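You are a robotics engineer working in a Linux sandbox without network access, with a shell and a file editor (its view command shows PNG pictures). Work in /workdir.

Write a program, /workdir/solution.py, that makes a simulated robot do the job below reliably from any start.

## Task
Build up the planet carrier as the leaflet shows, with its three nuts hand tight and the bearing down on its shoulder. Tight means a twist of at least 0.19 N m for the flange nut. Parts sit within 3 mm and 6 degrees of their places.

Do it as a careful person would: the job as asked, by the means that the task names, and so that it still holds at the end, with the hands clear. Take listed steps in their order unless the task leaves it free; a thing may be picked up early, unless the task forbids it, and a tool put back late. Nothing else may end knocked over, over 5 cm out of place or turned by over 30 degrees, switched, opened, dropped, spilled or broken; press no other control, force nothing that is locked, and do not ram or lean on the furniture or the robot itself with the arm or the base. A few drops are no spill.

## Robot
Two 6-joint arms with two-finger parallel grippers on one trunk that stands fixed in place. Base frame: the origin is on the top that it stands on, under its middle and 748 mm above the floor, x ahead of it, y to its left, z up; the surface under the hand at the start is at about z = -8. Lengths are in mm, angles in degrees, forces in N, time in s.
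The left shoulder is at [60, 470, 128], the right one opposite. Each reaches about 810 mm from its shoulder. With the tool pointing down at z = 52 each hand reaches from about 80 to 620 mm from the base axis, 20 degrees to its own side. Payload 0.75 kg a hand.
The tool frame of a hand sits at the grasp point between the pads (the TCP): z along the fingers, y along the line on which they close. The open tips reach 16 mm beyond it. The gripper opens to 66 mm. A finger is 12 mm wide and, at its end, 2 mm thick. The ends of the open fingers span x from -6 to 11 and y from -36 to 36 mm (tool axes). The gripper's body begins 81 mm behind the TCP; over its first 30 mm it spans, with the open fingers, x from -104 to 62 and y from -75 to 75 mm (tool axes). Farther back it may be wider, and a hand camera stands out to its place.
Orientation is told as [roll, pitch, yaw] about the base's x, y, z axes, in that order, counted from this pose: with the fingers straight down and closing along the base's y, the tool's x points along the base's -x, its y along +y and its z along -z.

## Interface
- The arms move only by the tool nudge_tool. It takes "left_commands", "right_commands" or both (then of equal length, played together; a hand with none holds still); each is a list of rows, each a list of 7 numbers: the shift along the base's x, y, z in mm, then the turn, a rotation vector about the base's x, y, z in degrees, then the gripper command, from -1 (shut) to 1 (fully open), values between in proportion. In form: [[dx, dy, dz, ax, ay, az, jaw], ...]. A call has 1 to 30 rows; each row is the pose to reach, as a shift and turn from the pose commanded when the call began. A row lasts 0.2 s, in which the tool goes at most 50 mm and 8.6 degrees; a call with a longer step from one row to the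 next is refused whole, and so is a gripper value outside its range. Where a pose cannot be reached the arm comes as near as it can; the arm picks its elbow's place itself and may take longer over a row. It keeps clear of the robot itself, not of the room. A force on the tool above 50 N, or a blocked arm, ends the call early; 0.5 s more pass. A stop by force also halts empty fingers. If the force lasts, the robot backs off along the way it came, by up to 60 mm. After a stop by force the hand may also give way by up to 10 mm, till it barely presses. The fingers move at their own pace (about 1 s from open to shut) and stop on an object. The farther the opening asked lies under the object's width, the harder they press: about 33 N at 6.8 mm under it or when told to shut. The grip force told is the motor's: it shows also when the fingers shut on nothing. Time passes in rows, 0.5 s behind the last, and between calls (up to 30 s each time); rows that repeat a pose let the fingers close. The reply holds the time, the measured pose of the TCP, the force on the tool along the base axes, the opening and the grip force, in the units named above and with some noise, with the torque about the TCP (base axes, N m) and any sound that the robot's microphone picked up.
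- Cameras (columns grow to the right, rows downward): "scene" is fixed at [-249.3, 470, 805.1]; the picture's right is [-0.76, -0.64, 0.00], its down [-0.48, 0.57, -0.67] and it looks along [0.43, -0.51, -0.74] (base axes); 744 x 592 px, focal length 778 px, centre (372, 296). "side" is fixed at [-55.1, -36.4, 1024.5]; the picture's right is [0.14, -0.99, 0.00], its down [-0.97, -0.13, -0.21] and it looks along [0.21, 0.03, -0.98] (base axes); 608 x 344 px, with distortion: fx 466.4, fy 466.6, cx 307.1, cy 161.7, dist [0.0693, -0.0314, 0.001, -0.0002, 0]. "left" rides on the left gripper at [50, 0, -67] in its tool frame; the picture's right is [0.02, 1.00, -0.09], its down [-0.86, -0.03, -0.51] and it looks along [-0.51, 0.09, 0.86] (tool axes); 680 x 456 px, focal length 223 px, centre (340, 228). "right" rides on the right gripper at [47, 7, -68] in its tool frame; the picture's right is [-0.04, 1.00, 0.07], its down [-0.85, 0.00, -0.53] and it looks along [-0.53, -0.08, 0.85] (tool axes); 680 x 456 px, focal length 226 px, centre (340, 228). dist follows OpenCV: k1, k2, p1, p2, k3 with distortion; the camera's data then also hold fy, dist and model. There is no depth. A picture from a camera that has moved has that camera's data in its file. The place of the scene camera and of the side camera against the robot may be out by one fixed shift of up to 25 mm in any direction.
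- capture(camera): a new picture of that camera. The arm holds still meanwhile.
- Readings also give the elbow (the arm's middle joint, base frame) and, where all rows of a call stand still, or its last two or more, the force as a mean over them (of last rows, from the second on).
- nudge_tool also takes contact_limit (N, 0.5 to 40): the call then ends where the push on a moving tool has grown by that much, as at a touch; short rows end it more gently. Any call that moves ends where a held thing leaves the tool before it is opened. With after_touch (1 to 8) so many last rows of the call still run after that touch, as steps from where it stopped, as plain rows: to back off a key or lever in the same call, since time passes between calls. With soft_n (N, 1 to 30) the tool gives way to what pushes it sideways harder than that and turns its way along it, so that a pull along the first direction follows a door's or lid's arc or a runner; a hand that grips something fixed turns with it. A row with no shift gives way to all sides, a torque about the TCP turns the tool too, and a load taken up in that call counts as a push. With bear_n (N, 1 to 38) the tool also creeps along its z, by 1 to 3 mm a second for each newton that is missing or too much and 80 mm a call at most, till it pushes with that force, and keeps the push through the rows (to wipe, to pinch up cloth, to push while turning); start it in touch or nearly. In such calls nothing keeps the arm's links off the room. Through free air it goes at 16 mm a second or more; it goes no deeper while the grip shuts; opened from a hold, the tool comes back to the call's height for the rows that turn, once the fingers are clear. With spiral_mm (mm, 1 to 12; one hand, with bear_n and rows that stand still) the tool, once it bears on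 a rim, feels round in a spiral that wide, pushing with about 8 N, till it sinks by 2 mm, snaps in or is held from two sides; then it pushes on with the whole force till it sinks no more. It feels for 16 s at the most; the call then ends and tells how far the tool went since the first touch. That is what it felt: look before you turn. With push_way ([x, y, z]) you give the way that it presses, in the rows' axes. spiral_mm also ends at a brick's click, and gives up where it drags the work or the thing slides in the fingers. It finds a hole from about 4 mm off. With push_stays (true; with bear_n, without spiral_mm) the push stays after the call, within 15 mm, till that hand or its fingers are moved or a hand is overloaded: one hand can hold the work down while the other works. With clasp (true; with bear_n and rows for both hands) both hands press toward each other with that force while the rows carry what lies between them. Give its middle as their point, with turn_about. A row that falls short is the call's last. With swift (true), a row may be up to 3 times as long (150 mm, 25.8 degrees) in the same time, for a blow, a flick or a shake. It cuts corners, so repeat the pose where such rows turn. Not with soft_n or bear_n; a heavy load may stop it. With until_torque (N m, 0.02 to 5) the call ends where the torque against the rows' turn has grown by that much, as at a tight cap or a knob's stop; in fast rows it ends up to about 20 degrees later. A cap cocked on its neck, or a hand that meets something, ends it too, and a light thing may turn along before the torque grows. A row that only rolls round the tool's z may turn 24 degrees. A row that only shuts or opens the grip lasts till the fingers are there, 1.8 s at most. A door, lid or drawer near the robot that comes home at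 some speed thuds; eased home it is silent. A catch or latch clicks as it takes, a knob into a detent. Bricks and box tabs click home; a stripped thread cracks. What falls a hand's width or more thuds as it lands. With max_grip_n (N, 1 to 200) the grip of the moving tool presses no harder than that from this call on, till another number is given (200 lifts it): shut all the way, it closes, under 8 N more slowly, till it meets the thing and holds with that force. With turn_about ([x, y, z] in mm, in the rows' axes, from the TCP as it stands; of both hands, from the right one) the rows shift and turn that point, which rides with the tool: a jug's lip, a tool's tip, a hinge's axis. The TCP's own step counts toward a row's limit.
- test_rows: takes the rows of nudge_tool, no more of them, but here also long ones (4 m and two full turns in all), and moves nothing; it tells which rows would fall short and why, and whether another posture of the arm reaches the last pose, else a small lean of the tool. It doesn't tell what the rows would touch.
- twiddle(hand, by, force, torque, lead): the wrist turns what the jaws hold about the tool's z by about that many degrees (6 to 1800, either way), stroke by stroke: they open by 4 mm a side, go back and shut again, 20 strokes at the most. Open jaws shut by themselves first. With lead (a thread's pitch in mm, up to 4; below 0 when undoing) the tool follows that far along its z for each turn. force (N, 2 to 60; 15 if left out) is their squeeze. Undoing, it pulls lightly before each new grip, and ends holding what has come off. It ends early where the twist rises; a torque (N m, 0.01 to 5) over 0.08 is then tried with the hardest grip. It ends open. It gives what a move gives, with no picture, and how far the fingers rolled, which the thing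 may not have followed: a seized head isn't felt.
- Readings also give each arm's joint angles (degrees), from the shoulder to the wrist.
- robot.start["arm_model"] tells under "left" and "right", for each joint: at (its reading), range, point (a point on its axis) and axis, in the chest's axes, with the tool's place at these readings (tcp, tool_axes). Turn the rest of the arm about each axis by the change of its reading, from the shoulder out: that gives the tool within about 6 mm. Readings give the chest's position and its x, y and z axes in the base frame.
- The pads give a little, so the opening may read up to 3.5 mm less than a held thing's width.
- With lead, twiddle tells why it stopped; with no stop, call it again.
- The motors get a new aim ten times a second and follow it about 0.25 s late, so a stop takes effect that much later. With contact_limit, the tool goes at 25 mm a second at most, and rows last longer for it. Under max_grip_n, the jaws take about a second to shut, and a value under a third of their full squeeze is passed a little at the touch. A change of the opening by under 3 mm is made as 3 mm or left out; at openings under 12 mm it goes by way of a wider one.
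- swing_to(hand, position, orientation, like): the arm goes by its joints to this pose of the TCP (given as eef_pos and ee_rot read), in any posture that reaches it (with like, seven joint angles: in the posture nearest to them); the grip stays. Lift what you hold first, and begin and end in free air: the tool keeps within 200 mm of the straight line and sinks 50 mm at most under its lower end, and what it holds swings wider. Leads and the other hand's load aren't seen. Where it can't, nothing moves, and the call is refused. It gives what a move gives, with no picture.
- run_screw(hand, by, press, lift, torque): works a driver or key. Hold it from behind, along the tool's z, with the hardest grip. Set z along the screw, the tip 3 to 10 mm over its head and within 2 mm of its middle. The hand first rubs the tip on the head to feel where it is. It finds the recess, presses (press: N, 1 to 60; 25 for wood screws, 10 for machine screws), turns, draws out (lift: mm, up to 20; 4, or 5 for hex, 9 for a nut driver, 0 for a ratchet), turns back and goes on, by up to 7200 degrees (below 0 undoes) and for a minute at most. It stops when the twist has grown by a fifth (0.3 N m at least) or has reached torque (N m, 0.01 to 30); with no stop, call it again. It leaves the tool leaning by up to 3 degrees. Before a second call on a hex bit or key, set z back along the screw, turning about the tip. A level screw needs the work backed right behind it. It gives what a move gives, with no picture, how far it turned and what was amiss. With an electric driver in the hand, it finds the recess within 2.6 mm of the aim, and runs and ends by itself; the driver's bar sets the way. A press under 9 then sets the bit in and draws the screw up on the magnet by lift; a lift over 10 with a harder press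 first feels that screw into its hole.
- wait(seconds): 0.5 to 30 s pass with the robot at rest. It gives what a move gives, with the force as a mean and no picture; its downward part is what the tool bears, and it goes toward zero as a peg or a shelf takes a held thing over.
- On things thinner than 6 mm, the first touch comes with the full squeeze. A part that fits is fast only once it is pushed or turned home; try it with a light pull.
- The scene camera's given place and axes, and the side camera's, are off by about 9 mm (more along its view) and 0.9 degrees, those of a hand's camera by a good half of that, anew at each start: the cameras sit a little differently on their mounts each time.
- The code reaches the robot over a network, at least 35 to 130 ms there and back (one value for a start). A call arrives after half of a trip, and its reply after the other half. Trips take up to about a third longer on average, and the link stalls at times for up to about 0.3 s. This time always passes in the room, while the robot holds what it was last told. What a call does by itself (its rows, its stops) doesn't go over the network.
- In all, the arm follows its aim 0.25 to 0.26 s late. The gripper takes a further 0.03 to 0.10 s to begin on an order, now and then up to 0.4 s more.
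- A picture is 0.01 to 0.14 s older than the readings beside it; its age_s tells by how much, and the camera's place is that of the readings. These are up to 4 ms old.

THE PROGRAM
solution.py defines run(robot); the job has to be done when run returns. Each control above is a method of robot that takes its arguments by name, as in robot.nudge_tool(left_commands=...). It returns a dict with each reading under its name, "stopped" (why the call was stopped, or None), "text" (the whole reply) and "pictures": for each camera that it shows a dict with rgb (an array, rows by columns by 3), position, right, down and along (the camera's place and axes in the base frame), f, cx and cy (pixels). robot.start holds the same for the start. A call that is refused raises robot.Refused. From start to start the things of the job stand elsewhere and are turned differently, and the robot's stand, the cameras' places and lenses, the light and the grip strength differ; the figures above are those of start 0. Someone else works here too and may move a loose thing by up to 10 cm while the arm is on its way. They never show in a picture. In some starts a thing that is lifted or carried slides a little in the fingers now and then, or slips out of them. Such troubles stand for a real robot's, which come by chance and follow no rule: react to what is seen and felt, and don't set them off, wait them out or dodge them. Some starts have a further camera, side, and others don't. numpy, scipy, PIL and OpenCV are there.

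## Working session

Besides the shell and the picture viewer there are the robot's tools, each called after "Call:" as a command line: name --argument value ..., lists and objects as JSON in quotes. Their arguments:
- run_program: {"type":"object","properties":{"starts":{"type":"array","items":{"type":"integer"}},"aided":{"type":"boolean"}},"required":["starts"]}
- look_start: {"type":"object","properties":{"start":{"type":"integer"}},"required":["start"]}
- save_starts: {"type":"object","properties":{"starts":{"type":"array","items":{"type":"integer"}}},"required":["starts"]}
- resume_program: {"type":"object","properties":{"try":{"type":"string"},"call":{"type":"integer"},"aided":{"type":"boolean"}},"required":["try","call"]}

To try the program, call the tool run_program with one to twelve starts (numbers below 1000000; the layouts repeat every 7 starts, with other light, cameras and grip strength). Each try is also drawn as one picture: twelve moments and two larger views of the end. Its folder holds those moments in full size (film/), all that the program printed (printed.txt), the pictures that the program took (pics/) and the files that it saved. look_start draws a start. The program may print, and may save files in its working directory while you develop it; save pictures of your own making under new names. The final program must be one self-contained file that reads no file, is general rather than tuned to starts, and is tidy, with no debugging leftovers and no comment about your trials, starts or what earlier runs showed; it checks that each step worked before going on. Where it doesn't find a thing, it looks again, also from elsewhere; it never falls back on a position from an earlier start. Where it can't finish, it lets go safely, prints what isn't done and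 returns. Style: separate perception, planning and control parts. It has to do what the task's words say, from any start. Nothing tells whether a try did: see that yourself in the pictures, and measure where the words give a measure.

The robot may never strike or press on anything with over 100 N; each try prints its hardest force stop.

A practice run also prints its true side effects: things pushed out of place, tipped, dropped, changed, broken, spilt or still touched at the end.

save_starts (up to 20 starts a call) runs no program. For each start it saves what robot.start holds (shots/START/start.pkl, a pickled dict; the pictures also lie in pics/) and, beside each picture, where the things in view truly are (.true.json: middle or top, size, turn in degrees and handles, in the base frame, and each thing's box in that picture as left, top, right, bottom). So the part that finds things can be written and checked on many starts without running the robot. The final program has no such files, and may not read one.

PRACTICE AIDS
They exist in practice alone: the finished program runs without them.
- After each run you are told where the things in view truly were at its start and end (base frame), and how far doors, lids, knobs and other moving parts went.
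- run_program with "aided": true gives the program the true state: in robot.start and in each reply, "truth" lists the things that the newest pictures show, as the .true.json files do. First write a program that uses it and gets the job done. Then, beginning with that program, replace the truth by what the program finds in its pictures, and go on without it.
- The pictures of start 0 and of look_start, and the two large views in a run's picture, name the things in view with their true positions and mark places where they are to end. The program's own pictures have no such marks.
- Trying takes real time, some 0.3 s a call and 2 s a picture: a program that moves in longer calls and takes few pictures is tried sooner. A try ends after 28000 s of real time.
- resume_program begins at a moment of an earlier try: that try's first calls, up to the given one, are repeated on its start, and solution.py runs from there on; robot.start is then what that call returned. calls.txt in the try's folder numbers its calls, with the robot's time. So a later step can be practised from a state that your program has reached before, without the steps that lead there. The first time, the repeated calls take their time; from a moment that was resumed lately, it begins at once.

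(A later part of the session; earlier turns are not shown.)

View /workdir/tmp/m.jpg

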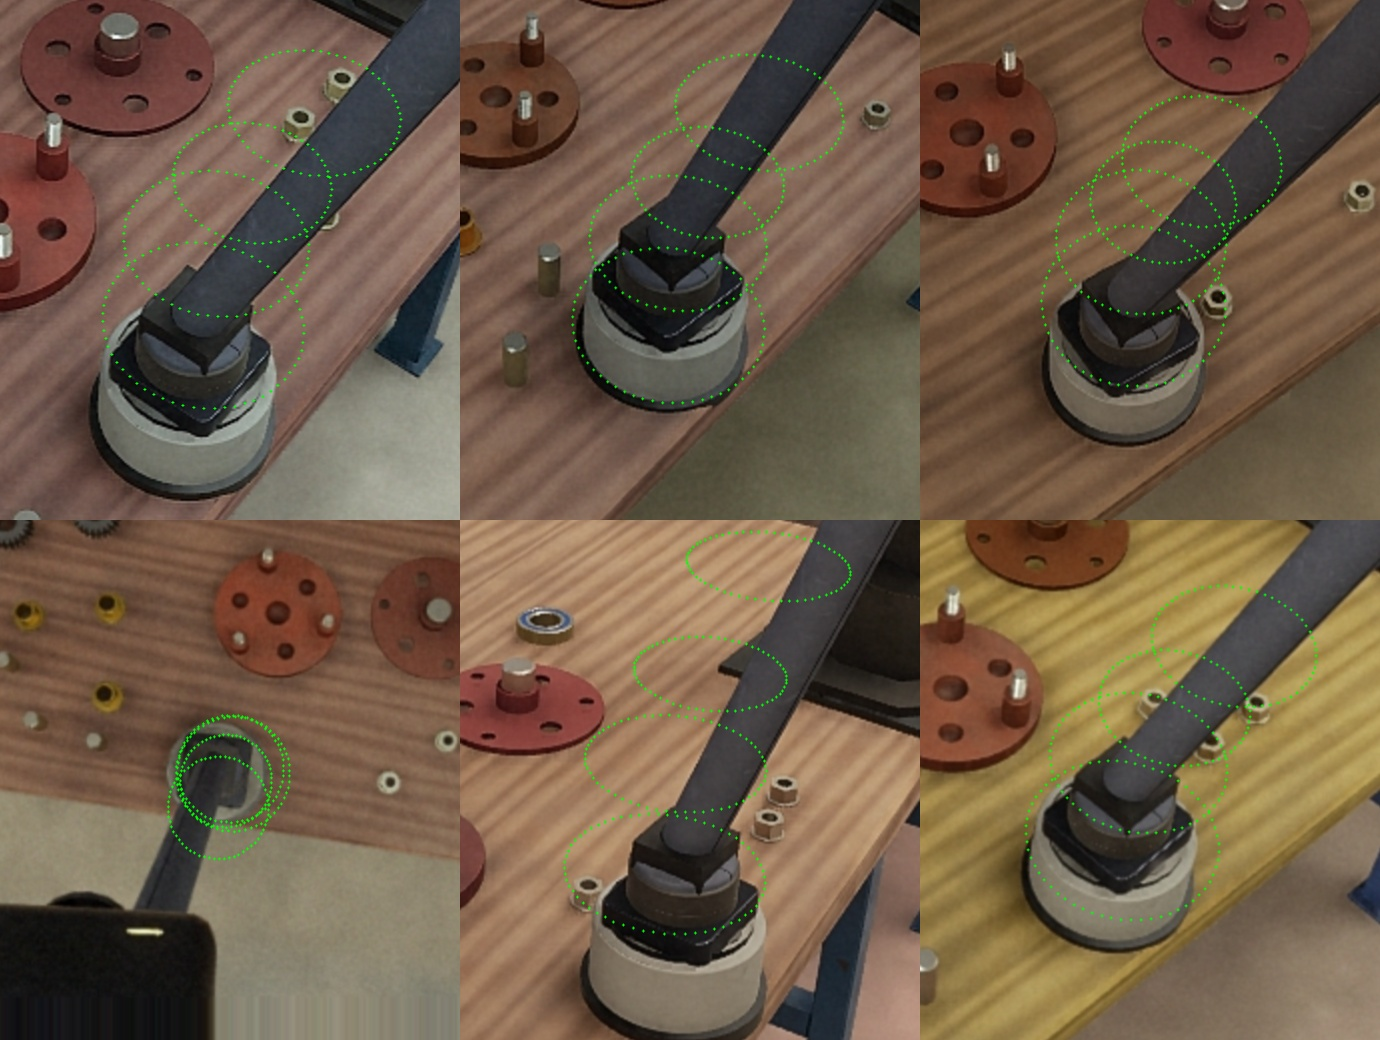

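```bash
cd /workdir && ls src dev tmp/src_v1 && wc -l src/* && cat src/00_head.py src/10_shapes.py
```

```text
dev:
__pycache__
build.sh
data.py
dev.py
e1.py
e2.py
e3.py
e4.py
job.py
lib.py
m1.py
m2.py
m3.py
m4.py
m5.py
m6.py
m7.py
mont.py
off.py
pk.py
res.py
v0.py
xbase.py
xkin.py

src:
00_head.py
10_shapes.py
20_kin.py
30_vision.py
40_scene.py
50_plan.py
60_arm.py
70_job.py

tmp/src_v1:
00_head.py
10_shapes.py
20_kin.py
30_vision.py
40_scene.py
50_plan.py
60_arm.py
70_job.py
  111 src/00_head.py
  259 src/10_shapes.py
  137 src/20_kin.py
  239 src/30_vision.py
  240 src/40_scene.py
  193 src/50_plan.py
  148 src/60_arm.py
  350 src/70_job.py
 1677 total
"""Builds up the planet carrier: pins, bushes, gears, cover, bearing and nuts.

The file has these parts: geometry, the parts' shapes, kinematics, perception, planning, control
and the job itself.  Lengths are in mm and angles in radians unless a name says otherwise.
"""
import copy
import itertools
from typing import NamedTuple

import cv2
import numpy as np

DEG = np.pi / 180
HANDS = ("left", "right")
UP = np.array([0.0, 0.0, 1.0])


class Failure(Exception):
    """A step did not work, but may if it is tried again."""


class Stuck(Exception):
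    """The job can't be finished."""


# ==================================================================================================
# Geometry
# ==================================================================================================

def rotation(vector):
    return cv2.Rodrigues(np.asarray(vector, float))[0]


def rotation_vector(matrix):
    return cv2.Rodrigues(np.asarray(matrix, float))[0].ravel()


def unit(vector):
    return vector / np.linalg.norm(vector, axis=-1, keepdims=True)


def heading(angle):
    return np.array([np.cos(angle), np.sin(angle), 0.0])


def azimuth(vector):
    return np.arctan2(vector[1], vector[0])


def wrap(angle, period=2 * np.pi):
    return (angle + period / 2) % period - period / 2


def apart(a, b):
    """Distance as seen from above."""
    return np.linalg.norm((np.asarray(a) - b)[..., :2], axis=-1)


def box_points(xs, ys, zs):
    return np.array(list(itertools.product(xs, ys, zs)), float)


def swing(axes, pivots, point):
    """Shift of `point` and turn (6 rows) for a unit turn about each axis through its pivot."""
    return np.vstack([np.cross(axes, point - pivots).T, np.transpose(axes)])


def slide(directions):
    """Shift and turn (6 rows) for a unit shift along each direction."""
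    return np.vstack([np.transpose(directions), np.zeros((3, len(directions)))])


class Pose:
    """A rigid placement: rotation matrix R and position p."""

    def __init__(self, R, p):
        self.R = np.array(R, float)
        self.p = np.array(p, float)

    @staticmethod
    def upright(p, yaw=0.0):
        return Pose(rotation(UP * yaw), p)

    def __matmul__(self, other):
        return Pose(self.R @ other.R, self.apply(other.p))

    def apply(self, points):
        return np.asarray(points, float) @ self.R.T + self.p

    def inverse(self):
        return Pose(self.R.T, -self.R.T @ self.p)

    def shifted(self, shift):
        return Pose(self.R, self.p + shift)

    def stepped(self, step):
        """Shifted by step[:3] and turned about its own origin by step[3:]."""
        return Pose(rotation(step[3:]) @ self.R, self.p + step[:3])

    def step_to(self, other):
        return np.r_[other.p - self.p, rotation_vector(other.R @ self.R.T)]

    @property
    def yaw(self):
        return azimuth(self.R[:, 0])

    @property
    def tilt(self):
        return np.arccos(np.clip(self.R[2, 2], -1, 1))


# ==================================================================================================
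# Shapes of the parts and of the gripper
# ==================================================================================================

PLATE_TOP = 13.1
POST_TOP = 38.6
STUD_TOP = 60.8
FLANGE_TOP = 2.5
COVER_TOP = 5.0
SHOULDER_TOP = 20.3
TEETH = 23


def ring(radius, z, count, centre=(0.0, 0.0)):
    """Points and tangents of a level circle."""
    angle = (np.arange(count) + 0.5) * 2 * np.pi / count
    outward = np.c_[np.cos(angle), np.sin(angle), np.zeros(count)]
    return np.r_[centre, z] + radius * outward, np.cross(UP, outward)


def polygon(radii, degrees, z, fractions):
    """Points and tangents of a level polygon whose corners are given in polar form."""
    corners = np.c_[radii * np.cos(degrees * DEG), radii * np.sin(degrees * DEG), z + 0 * degrees]
    sides = np.roll(corners, -1, axis=0) - corners
    return (np.vstack([corners + sides * f for f in fractions]),
            np.vstack([unit(sides)] * len(fractions)))


def teeth(z):
    degrees = np.add.outer(np.arange(TEETH) * 360 / TEETH, [-4.8, -3.9, -1.6, 1.6, 3.9, 4.8])
    return polygon(np.tile([20.6, 23.0, 25.0, 25.0, 23.0, 20.6], TEETH), degrees.ravel(), z, [0.5])


def ridges(radius, count, heights):
    """Points and tangents of upright edges that stand evenly around the axis."""
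    points = [radius * heading(2 * np.pi * i / count) + UP * z for i in range(count) for z in heights]
    return np.array(points), np.tile(UP, (len(points), 1))


def three(radius, degrees):
    return [radius * heading((degrees + 120 * i) * DEG)[:2] for i in range(3)]


PIN_PLACES = three(41.35, 0)
STUD_PLACES = three(52.37, 60)


class Shape:
    """A kind of part at nominal size, with its origin in the middle of its foot.

    rims:   its sharp edges, as points with tangents
    solids: upright cylinders (x, y, radius, bottom, top) that make up its body
    marks:  rings (radius, height, weight) by which it is spotted; a negative weight means teeth
    grip:   its width where the pads take it, the height there, and degrees from grip to grip
    period: the turn after which it looks the same, None if it is round
    """

    def __init__(self, name, rims, solids, marks, grip, period=None, smooth=True):
        self.name, self.rims, self.marks, self.period = name, rims, marks, period
        self.width, self.pinch, self.grip_turn = grip[0], UP * grip[1], grip[2] * DEG
        self.solids = np.array(solids, float)
        self.walls = [s for s in self.solids if smooth and s[4] - s[3] > 14]
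        self.radius = self.solids[:, 2].max()
        self.height = self.solids[:, 4].max()

    def joined(self, other, place):
        """This shape with another one mounted on it; edges that turn with that one are left out."""
        whole = copy.copy(self)
        if other.period in (None, self.period):
            whole.rims = self.rims + [(points + place, tangents) for points, tangents in other.rims]
        whole.solids = np.vstack([self.solids, other.solids + np.r_[place[:2], 0, [place[2]] * 2]])
        whole.height = whole.solids[:, 4].max()
        return whole

    def outline(self, eye):
        """Points and tangents of the rims and of the walls' silhouettes as seen from `eye`."""
        curves = list(self.rims)
        for x, y, radius, bottom, top in self.walls:
            toward = eye[:2] - (x, y)
            if np.hypot(*toward) < 1.5 * radius:
                continue
            levels = np.outer(bottom + (top - bottom) * np.linspace(0.1, 0.9, 8), UP)
            for side in (1, -1):
                angle = azimuth(toward) + side * np.arccos(radius / np.hypot(*toward))
                curves.append((levels + (x, y, 0) + radius * heading(angle), np.tile(UP, (8, 1))))
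        return np.vstack([c[0] for c in curves]), np.vstack([c[1] for c in curves])

    def hides(self, points, eye, margin):
        """Which points lie behind or inside the body, grown by `margin`, as seen from `eye`."""
        x, y, radius, bottom, top = self.solids.T
        ray = eye - points
        rise = np.where(np.abs(ray[:, 2:]) < 1e-6, 1e-6, ray[:, 2:])
        low = np.clip((bottom - margin - points[:, 2:]) / rise, 0, 1)
        high = np.clip((top + margin - points[:, 2:]) / rise, 0, 1)
        first, last = np.minimum(low, high), np.maximum(low, high)
        dx, dy = x - points[:, :1], y - points[:, 1:2]
        run = ray[:, :1] ** 2 + ray[:, 1:2] ** 2 + 1e-9
        nearest = np.clip((dx * ray[:, :1] + dy * ray[:, 1:2]) / run, first, last)
        miss = np.hypot(dx - nearest * ray[:, :1], dy - nearest * ray[:, 1:2])
        return ((last > first) & (miss < radius + margin)).any(axis=1)


class Fallen:
    """A shape that lies on its side or stands on its head, with the origin under its middle.

    underside: the edges that it shows only like this
    tilt:      degrees by which it has tipped toward x; `foot` is then the height of its foot's middle
    grip:      its width where the pads take it, and how far along its axis that is
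    tipping:   degrees by which it must be tipped back to fall onto a better side
    """

    def __init__(self, shape, underside, tilt, foot, grip, tipping):
        self.body = copy.copy(shape)
        self.body.rims = shape.rims + underside
        self.name, self.tipping = shape.name, tipping * DEG
        self.period = {90: np.pi, 180: shape.period}.get(tilt, 2 * np.pi)
        turn = rotation((0, tilt * DEG, 0)) @ rotation(UP * (shape.period or 0) / 2)
        self.rest = Pose(turn, (-turn[0, 2] * shape.height / 2, 0, foot))
        self.width, self.pinch = grip[0], self.rest.apply(UP * grip[1]) - 1.5 * UP
        self.grip_turn = 20 * DEG if tilt == 180 else np.pi
        left = (tilt - tipping) * DEG
        self.tipped_pinch = max(solid[2] * np.sin(left) + (grip[1] - z) * np.cos(left)
                                for solid in shape.solids for z in solid[3:])
        self.solids = np.array([
            (x, y, radius, 0, z + radius * turn[0, 2]) for _, _, radius, bottom, top in shape.solids
            for x, y, z in self.rest.apply(np.outer(np.linspace(bottom, top, 5)[1:-1], UP))])
        self.radius = (np.abs(self.solids[:, 0]) + self.solids[:, 2]).max()
        self.height = self.solids[:, 4].max()

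    def outline(self, eye):
        points, tangents = self.body.outline(self.rest.inverse().apply(eye))
        return self.rest.apply(points), tangents @ self.rest.R.T

    def hides(self, points, eye, margin):
        back = self.rest.inverse()
        return self.body.hides(back.apply(points), back.apply(eye), margin)


CARRIER = Shape(
    "carrier",
    [ring(66, PLATE_TOP, 120), ring(66, 0, 120), ring(12.45, PLATE_TOP, 32)]
    + [ring(8.62, PLATE_TOP, 24, c) for c in PIN_PLACES]
    + [ring(r, z, n, c) for c in STUD_PLACES
       for r, z, n in ((9.96, PLATE_TOP, 24), (9.96, POST_TOP, 24), (4.22, STUD_TOP, 16))],
    [(0, 0, 66, 0, PLATE_TOP)]
    + [(*c, 9.96, PLATE_TOP, POST_TOP) for c in STUD_PLACES]
    + [(*c, 5.15, POST_TOP, STUD_TOP) for c in STUD_PLACES],
    [(66, PLATE_TOP, 2), (12.45, PLATE_TOP, 1)], grip=(132, 7, 10), period=120 * DEG)
COVER = Shape(
    "cover",
    [ring(65.18, COVER_TOP, 120), ring(65.18, 0, 120), ring(15.85, COVER_TOP, 36),
     ring(15.85, SHOULDER_TOP, 36), ring(12.6, 37.3, 36)]
    + [ring(8.39, COVER_TOP, 24, c) for c in PIN_PLACES]
    + [ring(5.39, COVER_TOP, 20, c) for c in STUD_PLACES],
    [(0, 0, 65.18, 0, COVER_TOP), (0, 0, 15.85, COVER_TOP, SHOULDER_TOP),
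     (0, 0, 12.4, SHOULDER_TOP, 37.3)],
    [(65.18, COVER_TOP, 2), (12.4, 37.3, 1)], grip=(25, 30, 10), period=120 * DEG)
PIN = Shape(
    "pin", [ring(7.95, 41.6, 24), ring(6.85, 43, 24), ring(7.95, 1.2, 24)],
    [(0, 0, 7.95, 0, 41.6), (0, 0, 6.85, 41.6, 43)], [(7.5, 42.2, 1)], grip=(16, 28, 10))
BUSH = Shape(
    "bush", [ring(10.9, 24, 32), ring(8.1, 24, 24), ring(16, FLANGE_TOP, 40)],
    [(0, 0, 16, 0, FLANGE_TOP), (0, 0, 10.9, FLANGE_TOP, 24)],
    [(10.6, 24, 1), (7.8, 24, 1), (16.1, FLANGE_TOP, 1)], grip=(21.5, 12, 10))
GEAR = Shape(
    "gear", [ring(11.7, 22.3, 48), teeth(22.3)], [(0, 0, 25, 0, 22.3)],
    [(11.3, 22, 1), (22.6, 22, -1)], grip=(50, 11, 10), period=2 * np.pi / TEETH, smooth=False)
BEARING = Shape(
    "bearing", [ring(r, 11.75, 40) for r in (23.37, 19.98, 16.09, 12.46)] + [ring(23.37, 0, 40)],
    [(0, 0, 23.37, 0, 11.75)], [(r, 11.75, 1) for r in (23.37, 19.98, 16.09, 12.46)],
    grip=(47, 8, 10))
NUT = Shape(
    "nut",
    [ring(5, 13, 20), ring(11, 1.5, 32), polygon(10.1, np.arange(6) * 60, 13, [0.2, 0.4, 0.6, 0.8])],
    [(0, 0, 11, 0, 1.5), (0, 0, 10.1, 1.5, 13)],
    [(4.9, 13, 1), (9.3, 13, 1), (11, 1.5, 0.5)], grip=(17, 9, 60), period=60 * DEG)

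KIT = {COVER: 1, BEARING: 1, GEAR: 3, BUSH: 3, NUT: 3, PIN: 3}

BUSH_UNDERSIDE = [ring(16, 0, 40), ring(8.6, 0, 24)]
NUT_UNDERSIDE = [ring(11, 0, 32), ring(5.3, 0, 20), ridges(10.1, 6, (3, 5, 7, 9, 11))]
FALLEN = [
    Fallen(PIN, [ring(6.85, 0, 24)], tilt=90, foot=8, grip=(16, 31), tipping=83),
    Fallen(BUSH, BUSH_UNDERSIDE, tilt=104, foot=16.2, grip=(21.5, 17), tipping=68),
    Fallen(BUSH, BUSH_UNDERSIDE, tilt=180, foot=25, grip=(32, 3), tipping=62),
    Fallen(NUT, NUT_UNDERSIDE, tilt=101, foot=11.1, grip=(20.5, 9), tipping=66),
    Fallen(NUT, NUT_UNDERSIDE, tilt=180, foot=13, grip=(21.5, 2), tipping=68),
    Fallen(GEAR, [ring(11.7, 0, 48), teeth(0), ridges(25, TEETH, (3, 7, 11, 15, 19))],
           tilt=90, foot=25, grip=(50, 13), tipping=56)]


class Fitting(NamedTuple):
    """One step of the leaflet, at nominal size."""
    shape: Shape
    places: list  # where on the carrier these parts go
    entry: float  # height of the part's foot when it meets its counterpart
    seat: float  # height of its foot when it is home
    face: tuple  # the opening and the height at which fingertips can press it home


LEAFLET = [Fitting(PIN, PIN_PLACES, 14, 2, (0, 43)),
           Fitting(BUSH, PIN_PLACES, 45, 14, (26, 3)),
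           Fitting(GEAR, PIN_PLACES, 39, 17, (32, 22)),
           Fitting(COVER, [(0, 0)], 61, 40, (28, 22)),
           Fitting(NUT, STUD_PLACES, 61, 46.3, (19, 1.5)),
           Fitting(BEARING, [(0, 0)], 79, 62, (30, 12))]

# Columns (x, y, radius, top) around the mast between the arms.
MAST = np.array([(0, 0, 58, 62), (0, 0, 50, 138), (-15, 0, 40, 200), (-40, 0, 40, 270),
                 (-70, 0, 40, 340)], float)

# One finger's silhouette in the hand's own camera, in tool axes, y counted from its pad.
FINGER = np.array([(22, 70, -52), (18, 50, -30), (14, 27, -21), (13.9, 11.59, -10),
                   (8.89, 0.37, 15.1), (8.89, 0, 15.1), (-1.26, 0, 15.1), (-21.35, 5.62, -40),
                   (-43.3, 11.75, -100), (-43.3, 150, -100), (22, 150, -52)], float)
FINGER_EDGES = ((3, 4, 14), (5, 6, 5), (6, 7, 20))
FINGER_TIP = 16.0


def fingers(opening):
    return [(FINGER + (0, opening / 2, 0)) * (1, side, 1) for side in (1, -1)]


class Part:
    """One part: its shape, its pose and the kit's size against the nominal one."""

    def __init__(self, shape, pose, scale):
        self.shape, self.pose, self.scale = shape, pose, scale

    def at(self, pose):
        return Part(self.shape, pose, self.scale)

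    def local(self, points):
        return self.pose.inverse().apply(points) / self.scale

    def point(self, local):
        return self.pose.apply(np.multiply(local, self.scale))

    def hides(self, points, eye, margin):
        return self.shape.hides(self.local(points), self.local(eye), margin)

    def columns(self):
        """Its solids as they stand: x, y, radius and top."""
        x, y, radius, _, top = self.shape.solids.T
        return np.insert(self.point(np.c_[x, y, top]), 2, radius * self.scale, axis=1)

    @property
    def radius(self):
        return self.shape.radius * self.scale

    @property
    def height(self):
        return self.shape.height * self.scale

    @property
    def width(self):
        return self.shape.width * self.scale
```

```bash
cd /workdir && cat src/20*.py
```

```text
# ==================================================================================================
# Kinematics
# ==================================================================================================

MOVING_JOINTS = [0, 1, 3, 4, 5, 6]
FINGERS_DOWN = np.diag([-1.0, 1.0, -1.0])


def tool_pose(position, yaw, lean=0.0, roll=0.0):
    """The tool pointing down; a positive lean turns its camera's view downward."""
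    turn = rotation(UP * yaw) @ rotation((0, lean, 0)) @ rotation((roll, 0, 0))
    return Pose(turn @ FINGERS_DOWN, position)


def read_tool(reply, hand):
    roll, pitch, yaw = np.radians(reply[hand + "_ee_rot"])
    return tool_pose(reply[hand + "_eef_pos"], yaw, pitch, roll)


def read_camera(picture):
    axes = np.column_stack([picture["right"], picture["down"], picture["along"]])
    return Pose(rotation(rotation_vector(axes)), picture["position"])


class Chain:
    """One arm: where its motors say that the tool is, and where it truly is.

    `errors` holds the difference: six joint zeros, the base's shift and turn, three link lengths,
    and the camera's shift and turn on the tool.
    """

    ERROR_SPREAD = np.repeat([0.4 * DEG, 2.5 * DEG, 3.0, 0.3 * DEG, 0.5, 5.0, 0.4 * DEG], 3)

    def __init__(self, model, chest):
        self.axes = unit(np.array(model["axis"])[MOVING_JOINTS])
        self.pivots = np.array(model["point"])[MOVING_JOINTS] + chest
        self.rest = np.radians(model["at"])[MOVING_JOINTS]
        self.limits = np.radians(model["range"])[MOVING_JOINTS]
        self.rest_tool = Pose(rotation(rotation_vector(np.transpose(model["tool_axes"]))),
                              np.add(model["tcp"], chest))
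        self.shoulder = self.pivots[1]
        self.errors = np.zeros(len(self.ERROR_SPREAD))
        self.told_mount = None

    def _links(self, q):
        placed, axes, pivots = Pose.upright((0, 0, 0)), [], []
        for axis, pivot, angle in zip(self.axes, self.pivots, q - self.rest):
            axes.append(placed.R @ axis)
            pivots.append(placed.apply(pivot))
            turn = rotation(axis * angle)
            placed = placed @ Pose(turn, pivot - turn @ pivot)
        return placed @ self.rest_tool, np.array(axes), np.array(pivots)

    @staticmethod
    def _link_ways(tool, pivots):
        return unit(np.array([pivots[2] - pivots[1], pivots[4] - pivots[2], tool.p - pivots[4]]))

    def told_tool(self, q):
        return self._links(q)[0]

    def tool(self, q):
        tool, _, pivots = self._links(q + self.errors[:6])
        turn = rotation(self.errors[9:12])
        base = Pose(turn, self.errors[6:9] + self.shoulder - turn @ self.shoulder)
        return base @ tool.shifted(self.errors[12:15] @ self._link_ways(tool, pivots))

    def mount(self):
        return self.told_mount.stepped(self.errors[15:])

    def camera(self, q):
        return self.tool(q) @ self.mount()

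    def jacobian(self, q, point):
        _, axes, pivots = self._links(q + self.errors[:6])
        return swing(axes, pivots + self.errors[6:9], point)

    def error_jacobian(self, q):
        """How the camera shifts and turns with each of the errors."""
        tool, axes, pivots = self._links(q + self.errors[:6])
        eye = tool.apply(self.mount().p)
        return np.hstack([swing(axes, pivots, eye), slide(np.eye(3)),
                          swing(np.eye(3), self.shoulder, eye), slide(self._link_ways(tool, pivots)),
                          slide(tool.R.T), swing(tool.R.T, eye, eye)])

    def joints_of(self, told, angles):
        """Joint angles, sharpened by the tool's pose as read."""
        tool, axes, pivots = self._links(angles)
        weight = np.repeat([1.0, 1 / DEG], 3)
        rows = np.vstack([swing(axes, pivots, tool.p) * weight[:, None], np.eye(6) / DEG])
        wanted = np.r_[tool.step_to(told) * weight, np.zeros(6)]
        return angles + np.linalg.lstsq(rows, wanted, rcond=None)[0]

    def solve(self, goal, seed=None):
        """Joint angles that truly put the tool at `goal`, or None if there are none."""
        q = self._first_guess(goal) if seed is None else seed.copy()
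        for _ in range(25):
            tool = self.tool(q)
            miss = tool.step_to(goal)
            if np.abs(miss[:3]).max() < 0.02 and np.abs(miss[3:]).max() < 0.01 * DEG:
                within = (q > self.limits[:, 0] + 3 * DEG) & (q < self.limits[:, 1] - 3 * DEG)
                return q if within.all() else None
            step = np.linalg.lstsq(self.jacobian(q, tool.p), miss, rcond=None)[0]
            q = q + step / max(1.0, np.abs(step).max() / 0.4)
            q[5] = wrap(q[5])
        return None

    def path(self, q, waypoints, stride, turn):
        """Joint angles along straight lines through the waypoints; None if one is out of reach."""
        path = []
        for goal in waypoints:
            start, end = self.tool(q), self.solve(goal)
            if end is None:
                return None
            spun = (end - q)[[0, 5]] @ np.sign(self._links(q)[1][[0, 5], 2])
            spun += wrap(goal.yaw - start.yaw - spun)
            tipped = rotation_vector(rotation(-UP * spun) @ goal.R @ start.R.T)
            count = 1 + int(max(np.linalg.norm(goal.p - start.p) / stride,
                                np.linalg.norm(tipped + UP * spun) / turn))
            for share in np.arange(1, count) / count:
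                pose = Pose(rotation(UP * spun * share) @ rotation(tipped * share) @ start.R,
                            start.p + share * (goal.p - start.p))
                blend = q + share * (end - q)
                on_line = self.solve(pose, blend)
                path.append(blend if on_line is None else on_line)
            path.append(end)
            q = end
        return path

    def _first_guess(self, goal):
        q = np.radians([0.0, 10.0, 100.0, 0.0, 70.0, 0.0])
        swung = azimuth(goal.p - self.shoulder) - azimuth(self.told_tool(q).p - self.shoulder)
        q[0] = wrap(swung) * self.axes[0, 2]
        tool, axes, _ = self._links(q)
        q[5] = wrap(goal.yaw - tool.yaw) * np.sign(axes[5, 2])
        return q
```

```bash
cd /workdir && cat src/30_vision.py
```

```text
# ==================================================================================================
# Perception: edges in the hands' pictures
# ==================================================================================================

OPPONENT_COLOURS = np.float32([[0.33, 0.34, 0.33], [1, -1, 0], [0.5, 0.5, -1]])
FAINT_EDGE = 0.04


def sample(image, pixels):
    """The image at an array of pixel positions."""
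    grid = pixels.reshape(len(pixels), -1, 2).astype(np.float32)
    values = cv2.remap(image, grid[..., 0], grid[..., 1], cv2.INTER_LINEAR,
                       borderMode=cv2.BORDER_REPLICATE)
    return values.reshape(pixels.shape[:-1] + image.shape[2:])


def edge_field(image, faint):
    """Each pixel's edge direction as a vector at the doubled angle, of length 1 where clear."""
    gx, gy = cv2.Sobel(image, cv2.CV_32F, 1, 0) / 8, cv2.Sobel(image, cv2.CV_32F, 0, 1) / 8
    xx, yy, xy = (np.einsum("ijk,ijk->ij", a, b) for a, b in ((gx, gx), (gy, gy), (gx, gy)))
    return np.dstack([xx - yy, 2 * xy]) / (xx + yy + faint ** 2)[..., None]


def doubled(normals):
    x, y = normals[..., 0], normals[..., 1]
    return np.stack([x * x - y * y, 2 * x * y], axis=-1)


class View:
    """A picture from a hand's camera, with the joint angles at which it was taken."""

    def __init__(self, picture, chain, q, opening):
        self.chain, self.q, self.opening = chain, q, opening
        self.focal = picture["f"]
        self.centre = np.array([picture["cx"], picture["cy"]]) - 0.5
        smooth = cv2.GaussianBlur(np.asarray(picture["rgb"], np.float32), (0, 0), 0.6)
        self.image = cv2.transform(np.log(smooth + 20), OPPONENT_COLOURS)
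        self.tool, self.camera = chain.tool(q), chain.camera(q)
        covered = np.zeros(self.image.shape[:2], np.uint8)
        for finger in fingers(opening):
            corners = np.clip(self.project(finger, chain.mount()), -20000, 20000)
            cv2.fillPoly(covered, [np.round(corners).astype(np.int32)], 1)
        covered[[0, -1]] = covered[:, [0, -1]] = 1
        self.free = 1 - cv2.dilate(covered, np.ones((7, 7), np.uint8))
        self.field = cv2.GaussianBlur(edge_field(self.image, 0.03), (0, 0), 1) * self.free[..., None]

    def project(self, points, camera=None):
        seen = (camera or self.camera).inverse().apply(points)
        return self.centre + self.focal * seen[..., :2] / np.maximum(seen[..., 2:], 0.1)

    def normals(self, points, tangents, camera=None):
        along = self.project(points + 0.1 * tangents, camera) - self.project(points, camera)
        return unit(np.c_[-along[:, 1], along[:, 0]] + 1e-12)

    def gradient(self, points, normals, camera=None):
        """Pixels that each edge point moves along its normal per mm of shift."""
        camera = camera or self.camera
        seen = camera.inverse().apply(points)
        depthwise = -(normals * seen[:, :2]).sum(axis=1) / seen[:, 2]
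        return (self.focal / seen[:, 2:] * np.c_[normals, depthwise]) @ camera.R.T

    def faces(self, part):
        """Whether the part lies in the picture and steeply enough below the camera."""
        pixel = self.project(part.pose.p)
        inside = (np.abs(pixel - self.centre) < self.centre + part.radius).all()
        return inside and unit(self.camera.p - part.pose.p)[2] > 0.6

    def edges_of(self, part, others=()):
        """The part's edge points that this view shows, and their normals in the picture."""
        eye = self.camera.p
        points, tangents = part.shape.outline(part.local(eye))
        points, tangents = part.point(points), tangents @ part.pose.R.T
        shown = (sample(self.free, self.project(points)) > 0) & ~part.hides(points, eye, -0.05)
        for other in others:
            if other is not part and apart(other.pose.p, part.pose.p) < 160:
                shown &= ~other.hides(points, eye, 1.0)
        return points[shown], self.normals(points[shown], tangents[shown])

    def glimpse(self, points, shifts):
        """The edge field at the points, for each of the shifts."""
        seen = (np.float32(self.camera.inverse().apply(points)).T[:, None]
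                + np.float32(shifts @ self.camera.R).T[..., None])
        x, y = np.float32(self.centre)[:, None, None] + seen[:2] * (np.float32(self.focal) / seen[2])
        return cv2.remap(self.field, x, y, cv2.INTER_LINEAR)

    def _profiles(self, pixels, normals, reach):
        steps = np.arange(-reach - 0.5, reach + 0.51, 0.5)
        line = pixels[:, None] + normals[:, None] * steps[:, None]
        aside = 0.6 * np.c_[-normals[:, 1], normals[:, 0]][:, None]
        one, two = sample(self.image, line + aside), sample(self.image, line - aside)
        mean = (one + two) / 2
        across = np.linalg.norm(mean[:, 2:] - mean[:, :-2], axis=2)
        return steps[1:-1], across, np.linalg.norm(one - two, axis=2)[:, 1:-1] / 1.2

    def nearest_edges(self, pixels, normals, spread):
        """How far along each normal the picture has an edge, and how much that counts."""
        steps, across, along = self._profiles(pixels, normals, np.ceil(2 * spread + 1))
        clear = np.maximum(across - along, 0)[:, 1:-1]
        clear *= (across[:, 1:-1] >= across[:, 2:]) & (across[:, 1:-1] > across[:, :-2])
        best = (clear * np.exp(-0.5 * (steps[1:-1] / (1.5 * spread)) ** 2)).argmax(axis=1)
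        rows = np.arange(len(best))
        before, peak, after = (across[rows, best + i] for i in range(3))
        between = np.clip((after - before) / np.maximum(2 * peak - before - after, 1e-6), -1, 1)
        offset, strength = steps[best + 1] + 0.25 * between, clear[rows, best] ** 2
        return offset, strength / (strength + FAINT_EDGE ** 2) / (1 + (offset / spread) ** 2)

    def evidence(self, part, others=()):
        """For each shown edge point: 1 if the picture has that edge, about 0 if not."""
        points, normals = self.edges_of(part, others)
        if len(points) < 8:
            return np.zeros(0)
        _, across, along = self._profiles(self.project(points), normals, 0.5)
        return ((across ** 2 - along ** 2) / (across ** 2 + along ** 2 + FAINT_EDGE ** 2)).mean(1)

    def match(self, part, others, spread):
        """Edge points, their gradients, the offsets to the picture's edges and the weights."""
        points, normals = self.edges_of(part, others)
        if len(points) < 8:
            return None
        offset, weight = self.nearest_edges(self.project(points), normals, spread)
        crowding = np.minimum(1, 130 / np.linalg.norm(points - self.camera.p, axis=1))
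        return points, self.gradient(points, normals), offset, weight * crowding

    def from_above(self, corner, size, z, pitch):
        """The edge field on the level plane z, with `pitch` mm a pixel, and where it is valid."""
        lens = np.array([[self.focal, 0, self.centre[0]], [0, self.focal, self.centre[1]], UP])
        origin = np.r_[corner, z] - self.camera.p
        warp = lens @ self.camera.R.T @ np.column_stack([(pitch, 0, 0), (0, pitch, 0), origin])
        flags = cv2.INTER_LINEAR | cv2.WARP_INVERSE_MAP
        plane = cv2.warpPerspective(self.image, warp, size, flags=flags)
        x, y = origin[0] + pitch * np.arange(size[0]), origin[1] + pitch * np.arange(size[1])
        steep = np.add.outer(y * y, x * x) < (1.2 * origin[2]) ** 2
        valid = np.float32(cv2.warpPerspective(self.free, warp, size, flags=flags) * steep)
        return edge_field(plane, 0.03) * valid[..., None], valid


# ==================================================================================================
# Perception: finding and measuring parts
# ==================================================================================================

ON_TABLE = np.array([30.0, 30.0, 0.3, 0.1 * DEG, 0.1 * DEG, 1.0])


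def agreement(part, views, others=()):
    """How well the pictures bear out a part at its pose: about 0.6 if it is there, 0 if not."""
    values = np.concatenate([view.evidence(part, others) for view in views])
    return values.sum() / (len(values) + 4)


def align(part, views, others, shifts, turns=(0.0,)):
    """The part under that one of the shifts and turns about its axis which fits best."""
    best, best_score = part, -np.inf
    for turn in turns:
        turned = part.at(part.pose @ Pose.upright((0, 0, 0), turn))
        scores, count = np.zeros(len(shifts)), 4
        for view in views:
            points, normals = view.edges_of(turned, others)
            if len(points) >= 8:
                field = view.glimpse(points, shifts).reshape(len(shifts), -1)
                scores += field @ np.float32(doubled(normals)).ravel()
                count += len(points)
        scores = scores / count - 1e-4 * np.linalg.norm(shifts, axis=1)
        if scores.max() > best_score:
            best, best_score = turned.at(turned.pose.shifted(shifts[scores.argmax()])), scores.max()
    return best


def level_shifts(reach, pitch=1.0):
    steps = np.arange(-reach, reach + pitch / 2, pitch)
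    return np.array([(x, y, 0.0) for x in steps for y in steps])


def all_turns(shape):
    if shape.period is None:
        return (0.0,)
    return np.arange(-shape.period / 2, shape.period / 2, max(1.1 / shape.radius, 2.5 * DEG))


def fit(part, views, others=(), spread=ON_TABLE, expected=None, axes=np.eye(3),
        blurs=(2.0, 1.5, 1.0, 1.0)):
    """The part moved onto the pictures' edges, within `spread` (along `axes`) of `expected`."""
    expected = expected or part.pose
    basis = np.kron(np.eye(2), axes)
    prior = basis @ np.diag(np.asarray(spread) ** -2.0) @ basis.T
    for blur in blurs:
        normal, right = prior.copy(), prior @ part.pose.step_to(expected)
        for view in views:
            matched = view.match(part, others, blur)
            if matched:
                points, gradient, offset, weight = matched
                rows = np.c_[gradient, np.cross(points - part.pose.p, gradient)]
                normal += rows.T @ (rows * weight[:, None])
                right += rows.T @ (offset * weight)
        part = part.at(part.pose.stepped(np.linalg.solve(normal, right)))
    return part


def locate(part, views, others=(), reach=4.0):
    """An upright part, measured anew near where it was, and how well the pictures bear it out."""
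    others = [other for other in others if other is not part]
    part = align(part, views, others, level_shifts(reach), all_turns(part.shape))
    part = fit(part, views, others)
    return part, agreement(part, views, others)


def ring_response(view, shape, scale, table, corner, size, pitch):
    """For each place on the table: the weighted sum of how well the shape's marks show there."""
    response, shown = 0.0, 0.0
    total = sum(abs(weight) for _, _, weight in shape.marks)
    for height in {mark[1] for mark in shape.marks}:
        field, valid = view.from_above(corner, size, table + height * scale, pitch)
        marks = [(r * scale / pitch, w / total) for r, z, w in shape.marks if z == height]
        steps = np.arange(-int(max(marks)[0]) - 3, int(max(marks)[0]) + 4)
        offsets = np.stack(np.meshgrid(steps, steps), axis=-1) + 1e-9
        bands = [np.exp(-0.5 * ((np.linalg.norm(offsets, axis=2) - r) / 0.7) ** 2) for r, _ in marks]
        bands = np.float32(sum(w * band / band.sum() for band, (_, w) in zip(bands, marks)))
        kernel = np.float32(doubled(unit(offsets))) * bands[..., None]
        response += sum(cv2.filter2D(field[..., i], -1, kernel[..., i]) for i in (0, 1))
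        shown += cv2.filter2D(valid, -1, np.abs(bands))
    return cv2.dilate(response, np.ones((3, 3), np.uint8)), shown


def spot(shape, views, scale, table, area, count, pitch=1.0):
    """The `count` places in an area (x, y, x, y) where the shape most seems to stand."""
    margin = shape.radius * scale + 4
    corner = np.subtract(area[:2], margin)
    size = tuple(int(n) for n in (np.add(area[2:], margin) - corner) / pitch)
    response, shown = 0.0, 0.0
    for view in views:
        one, seen = ring_response(view, shape, scale, table, corner, size, pitch)
        response, shown = response + one, shown + seen
    score = cv2.GaussianBlur(response / (shown + 0.4), (0, 0), 0.8)
    rows, columns = np.nonzero((score >= cv2.dilate(score, np.ones((11, 11), np.uint8)))
                               & (score > 0.05))
    best = np.argsort(-score[rows, columns])[:count]
    return [Part(shape, Pose.upright(np.r_[corner + pitch * np.array([x, y]), table]), scale)
            for x, y in zip(columns[best], rows[best])]
```

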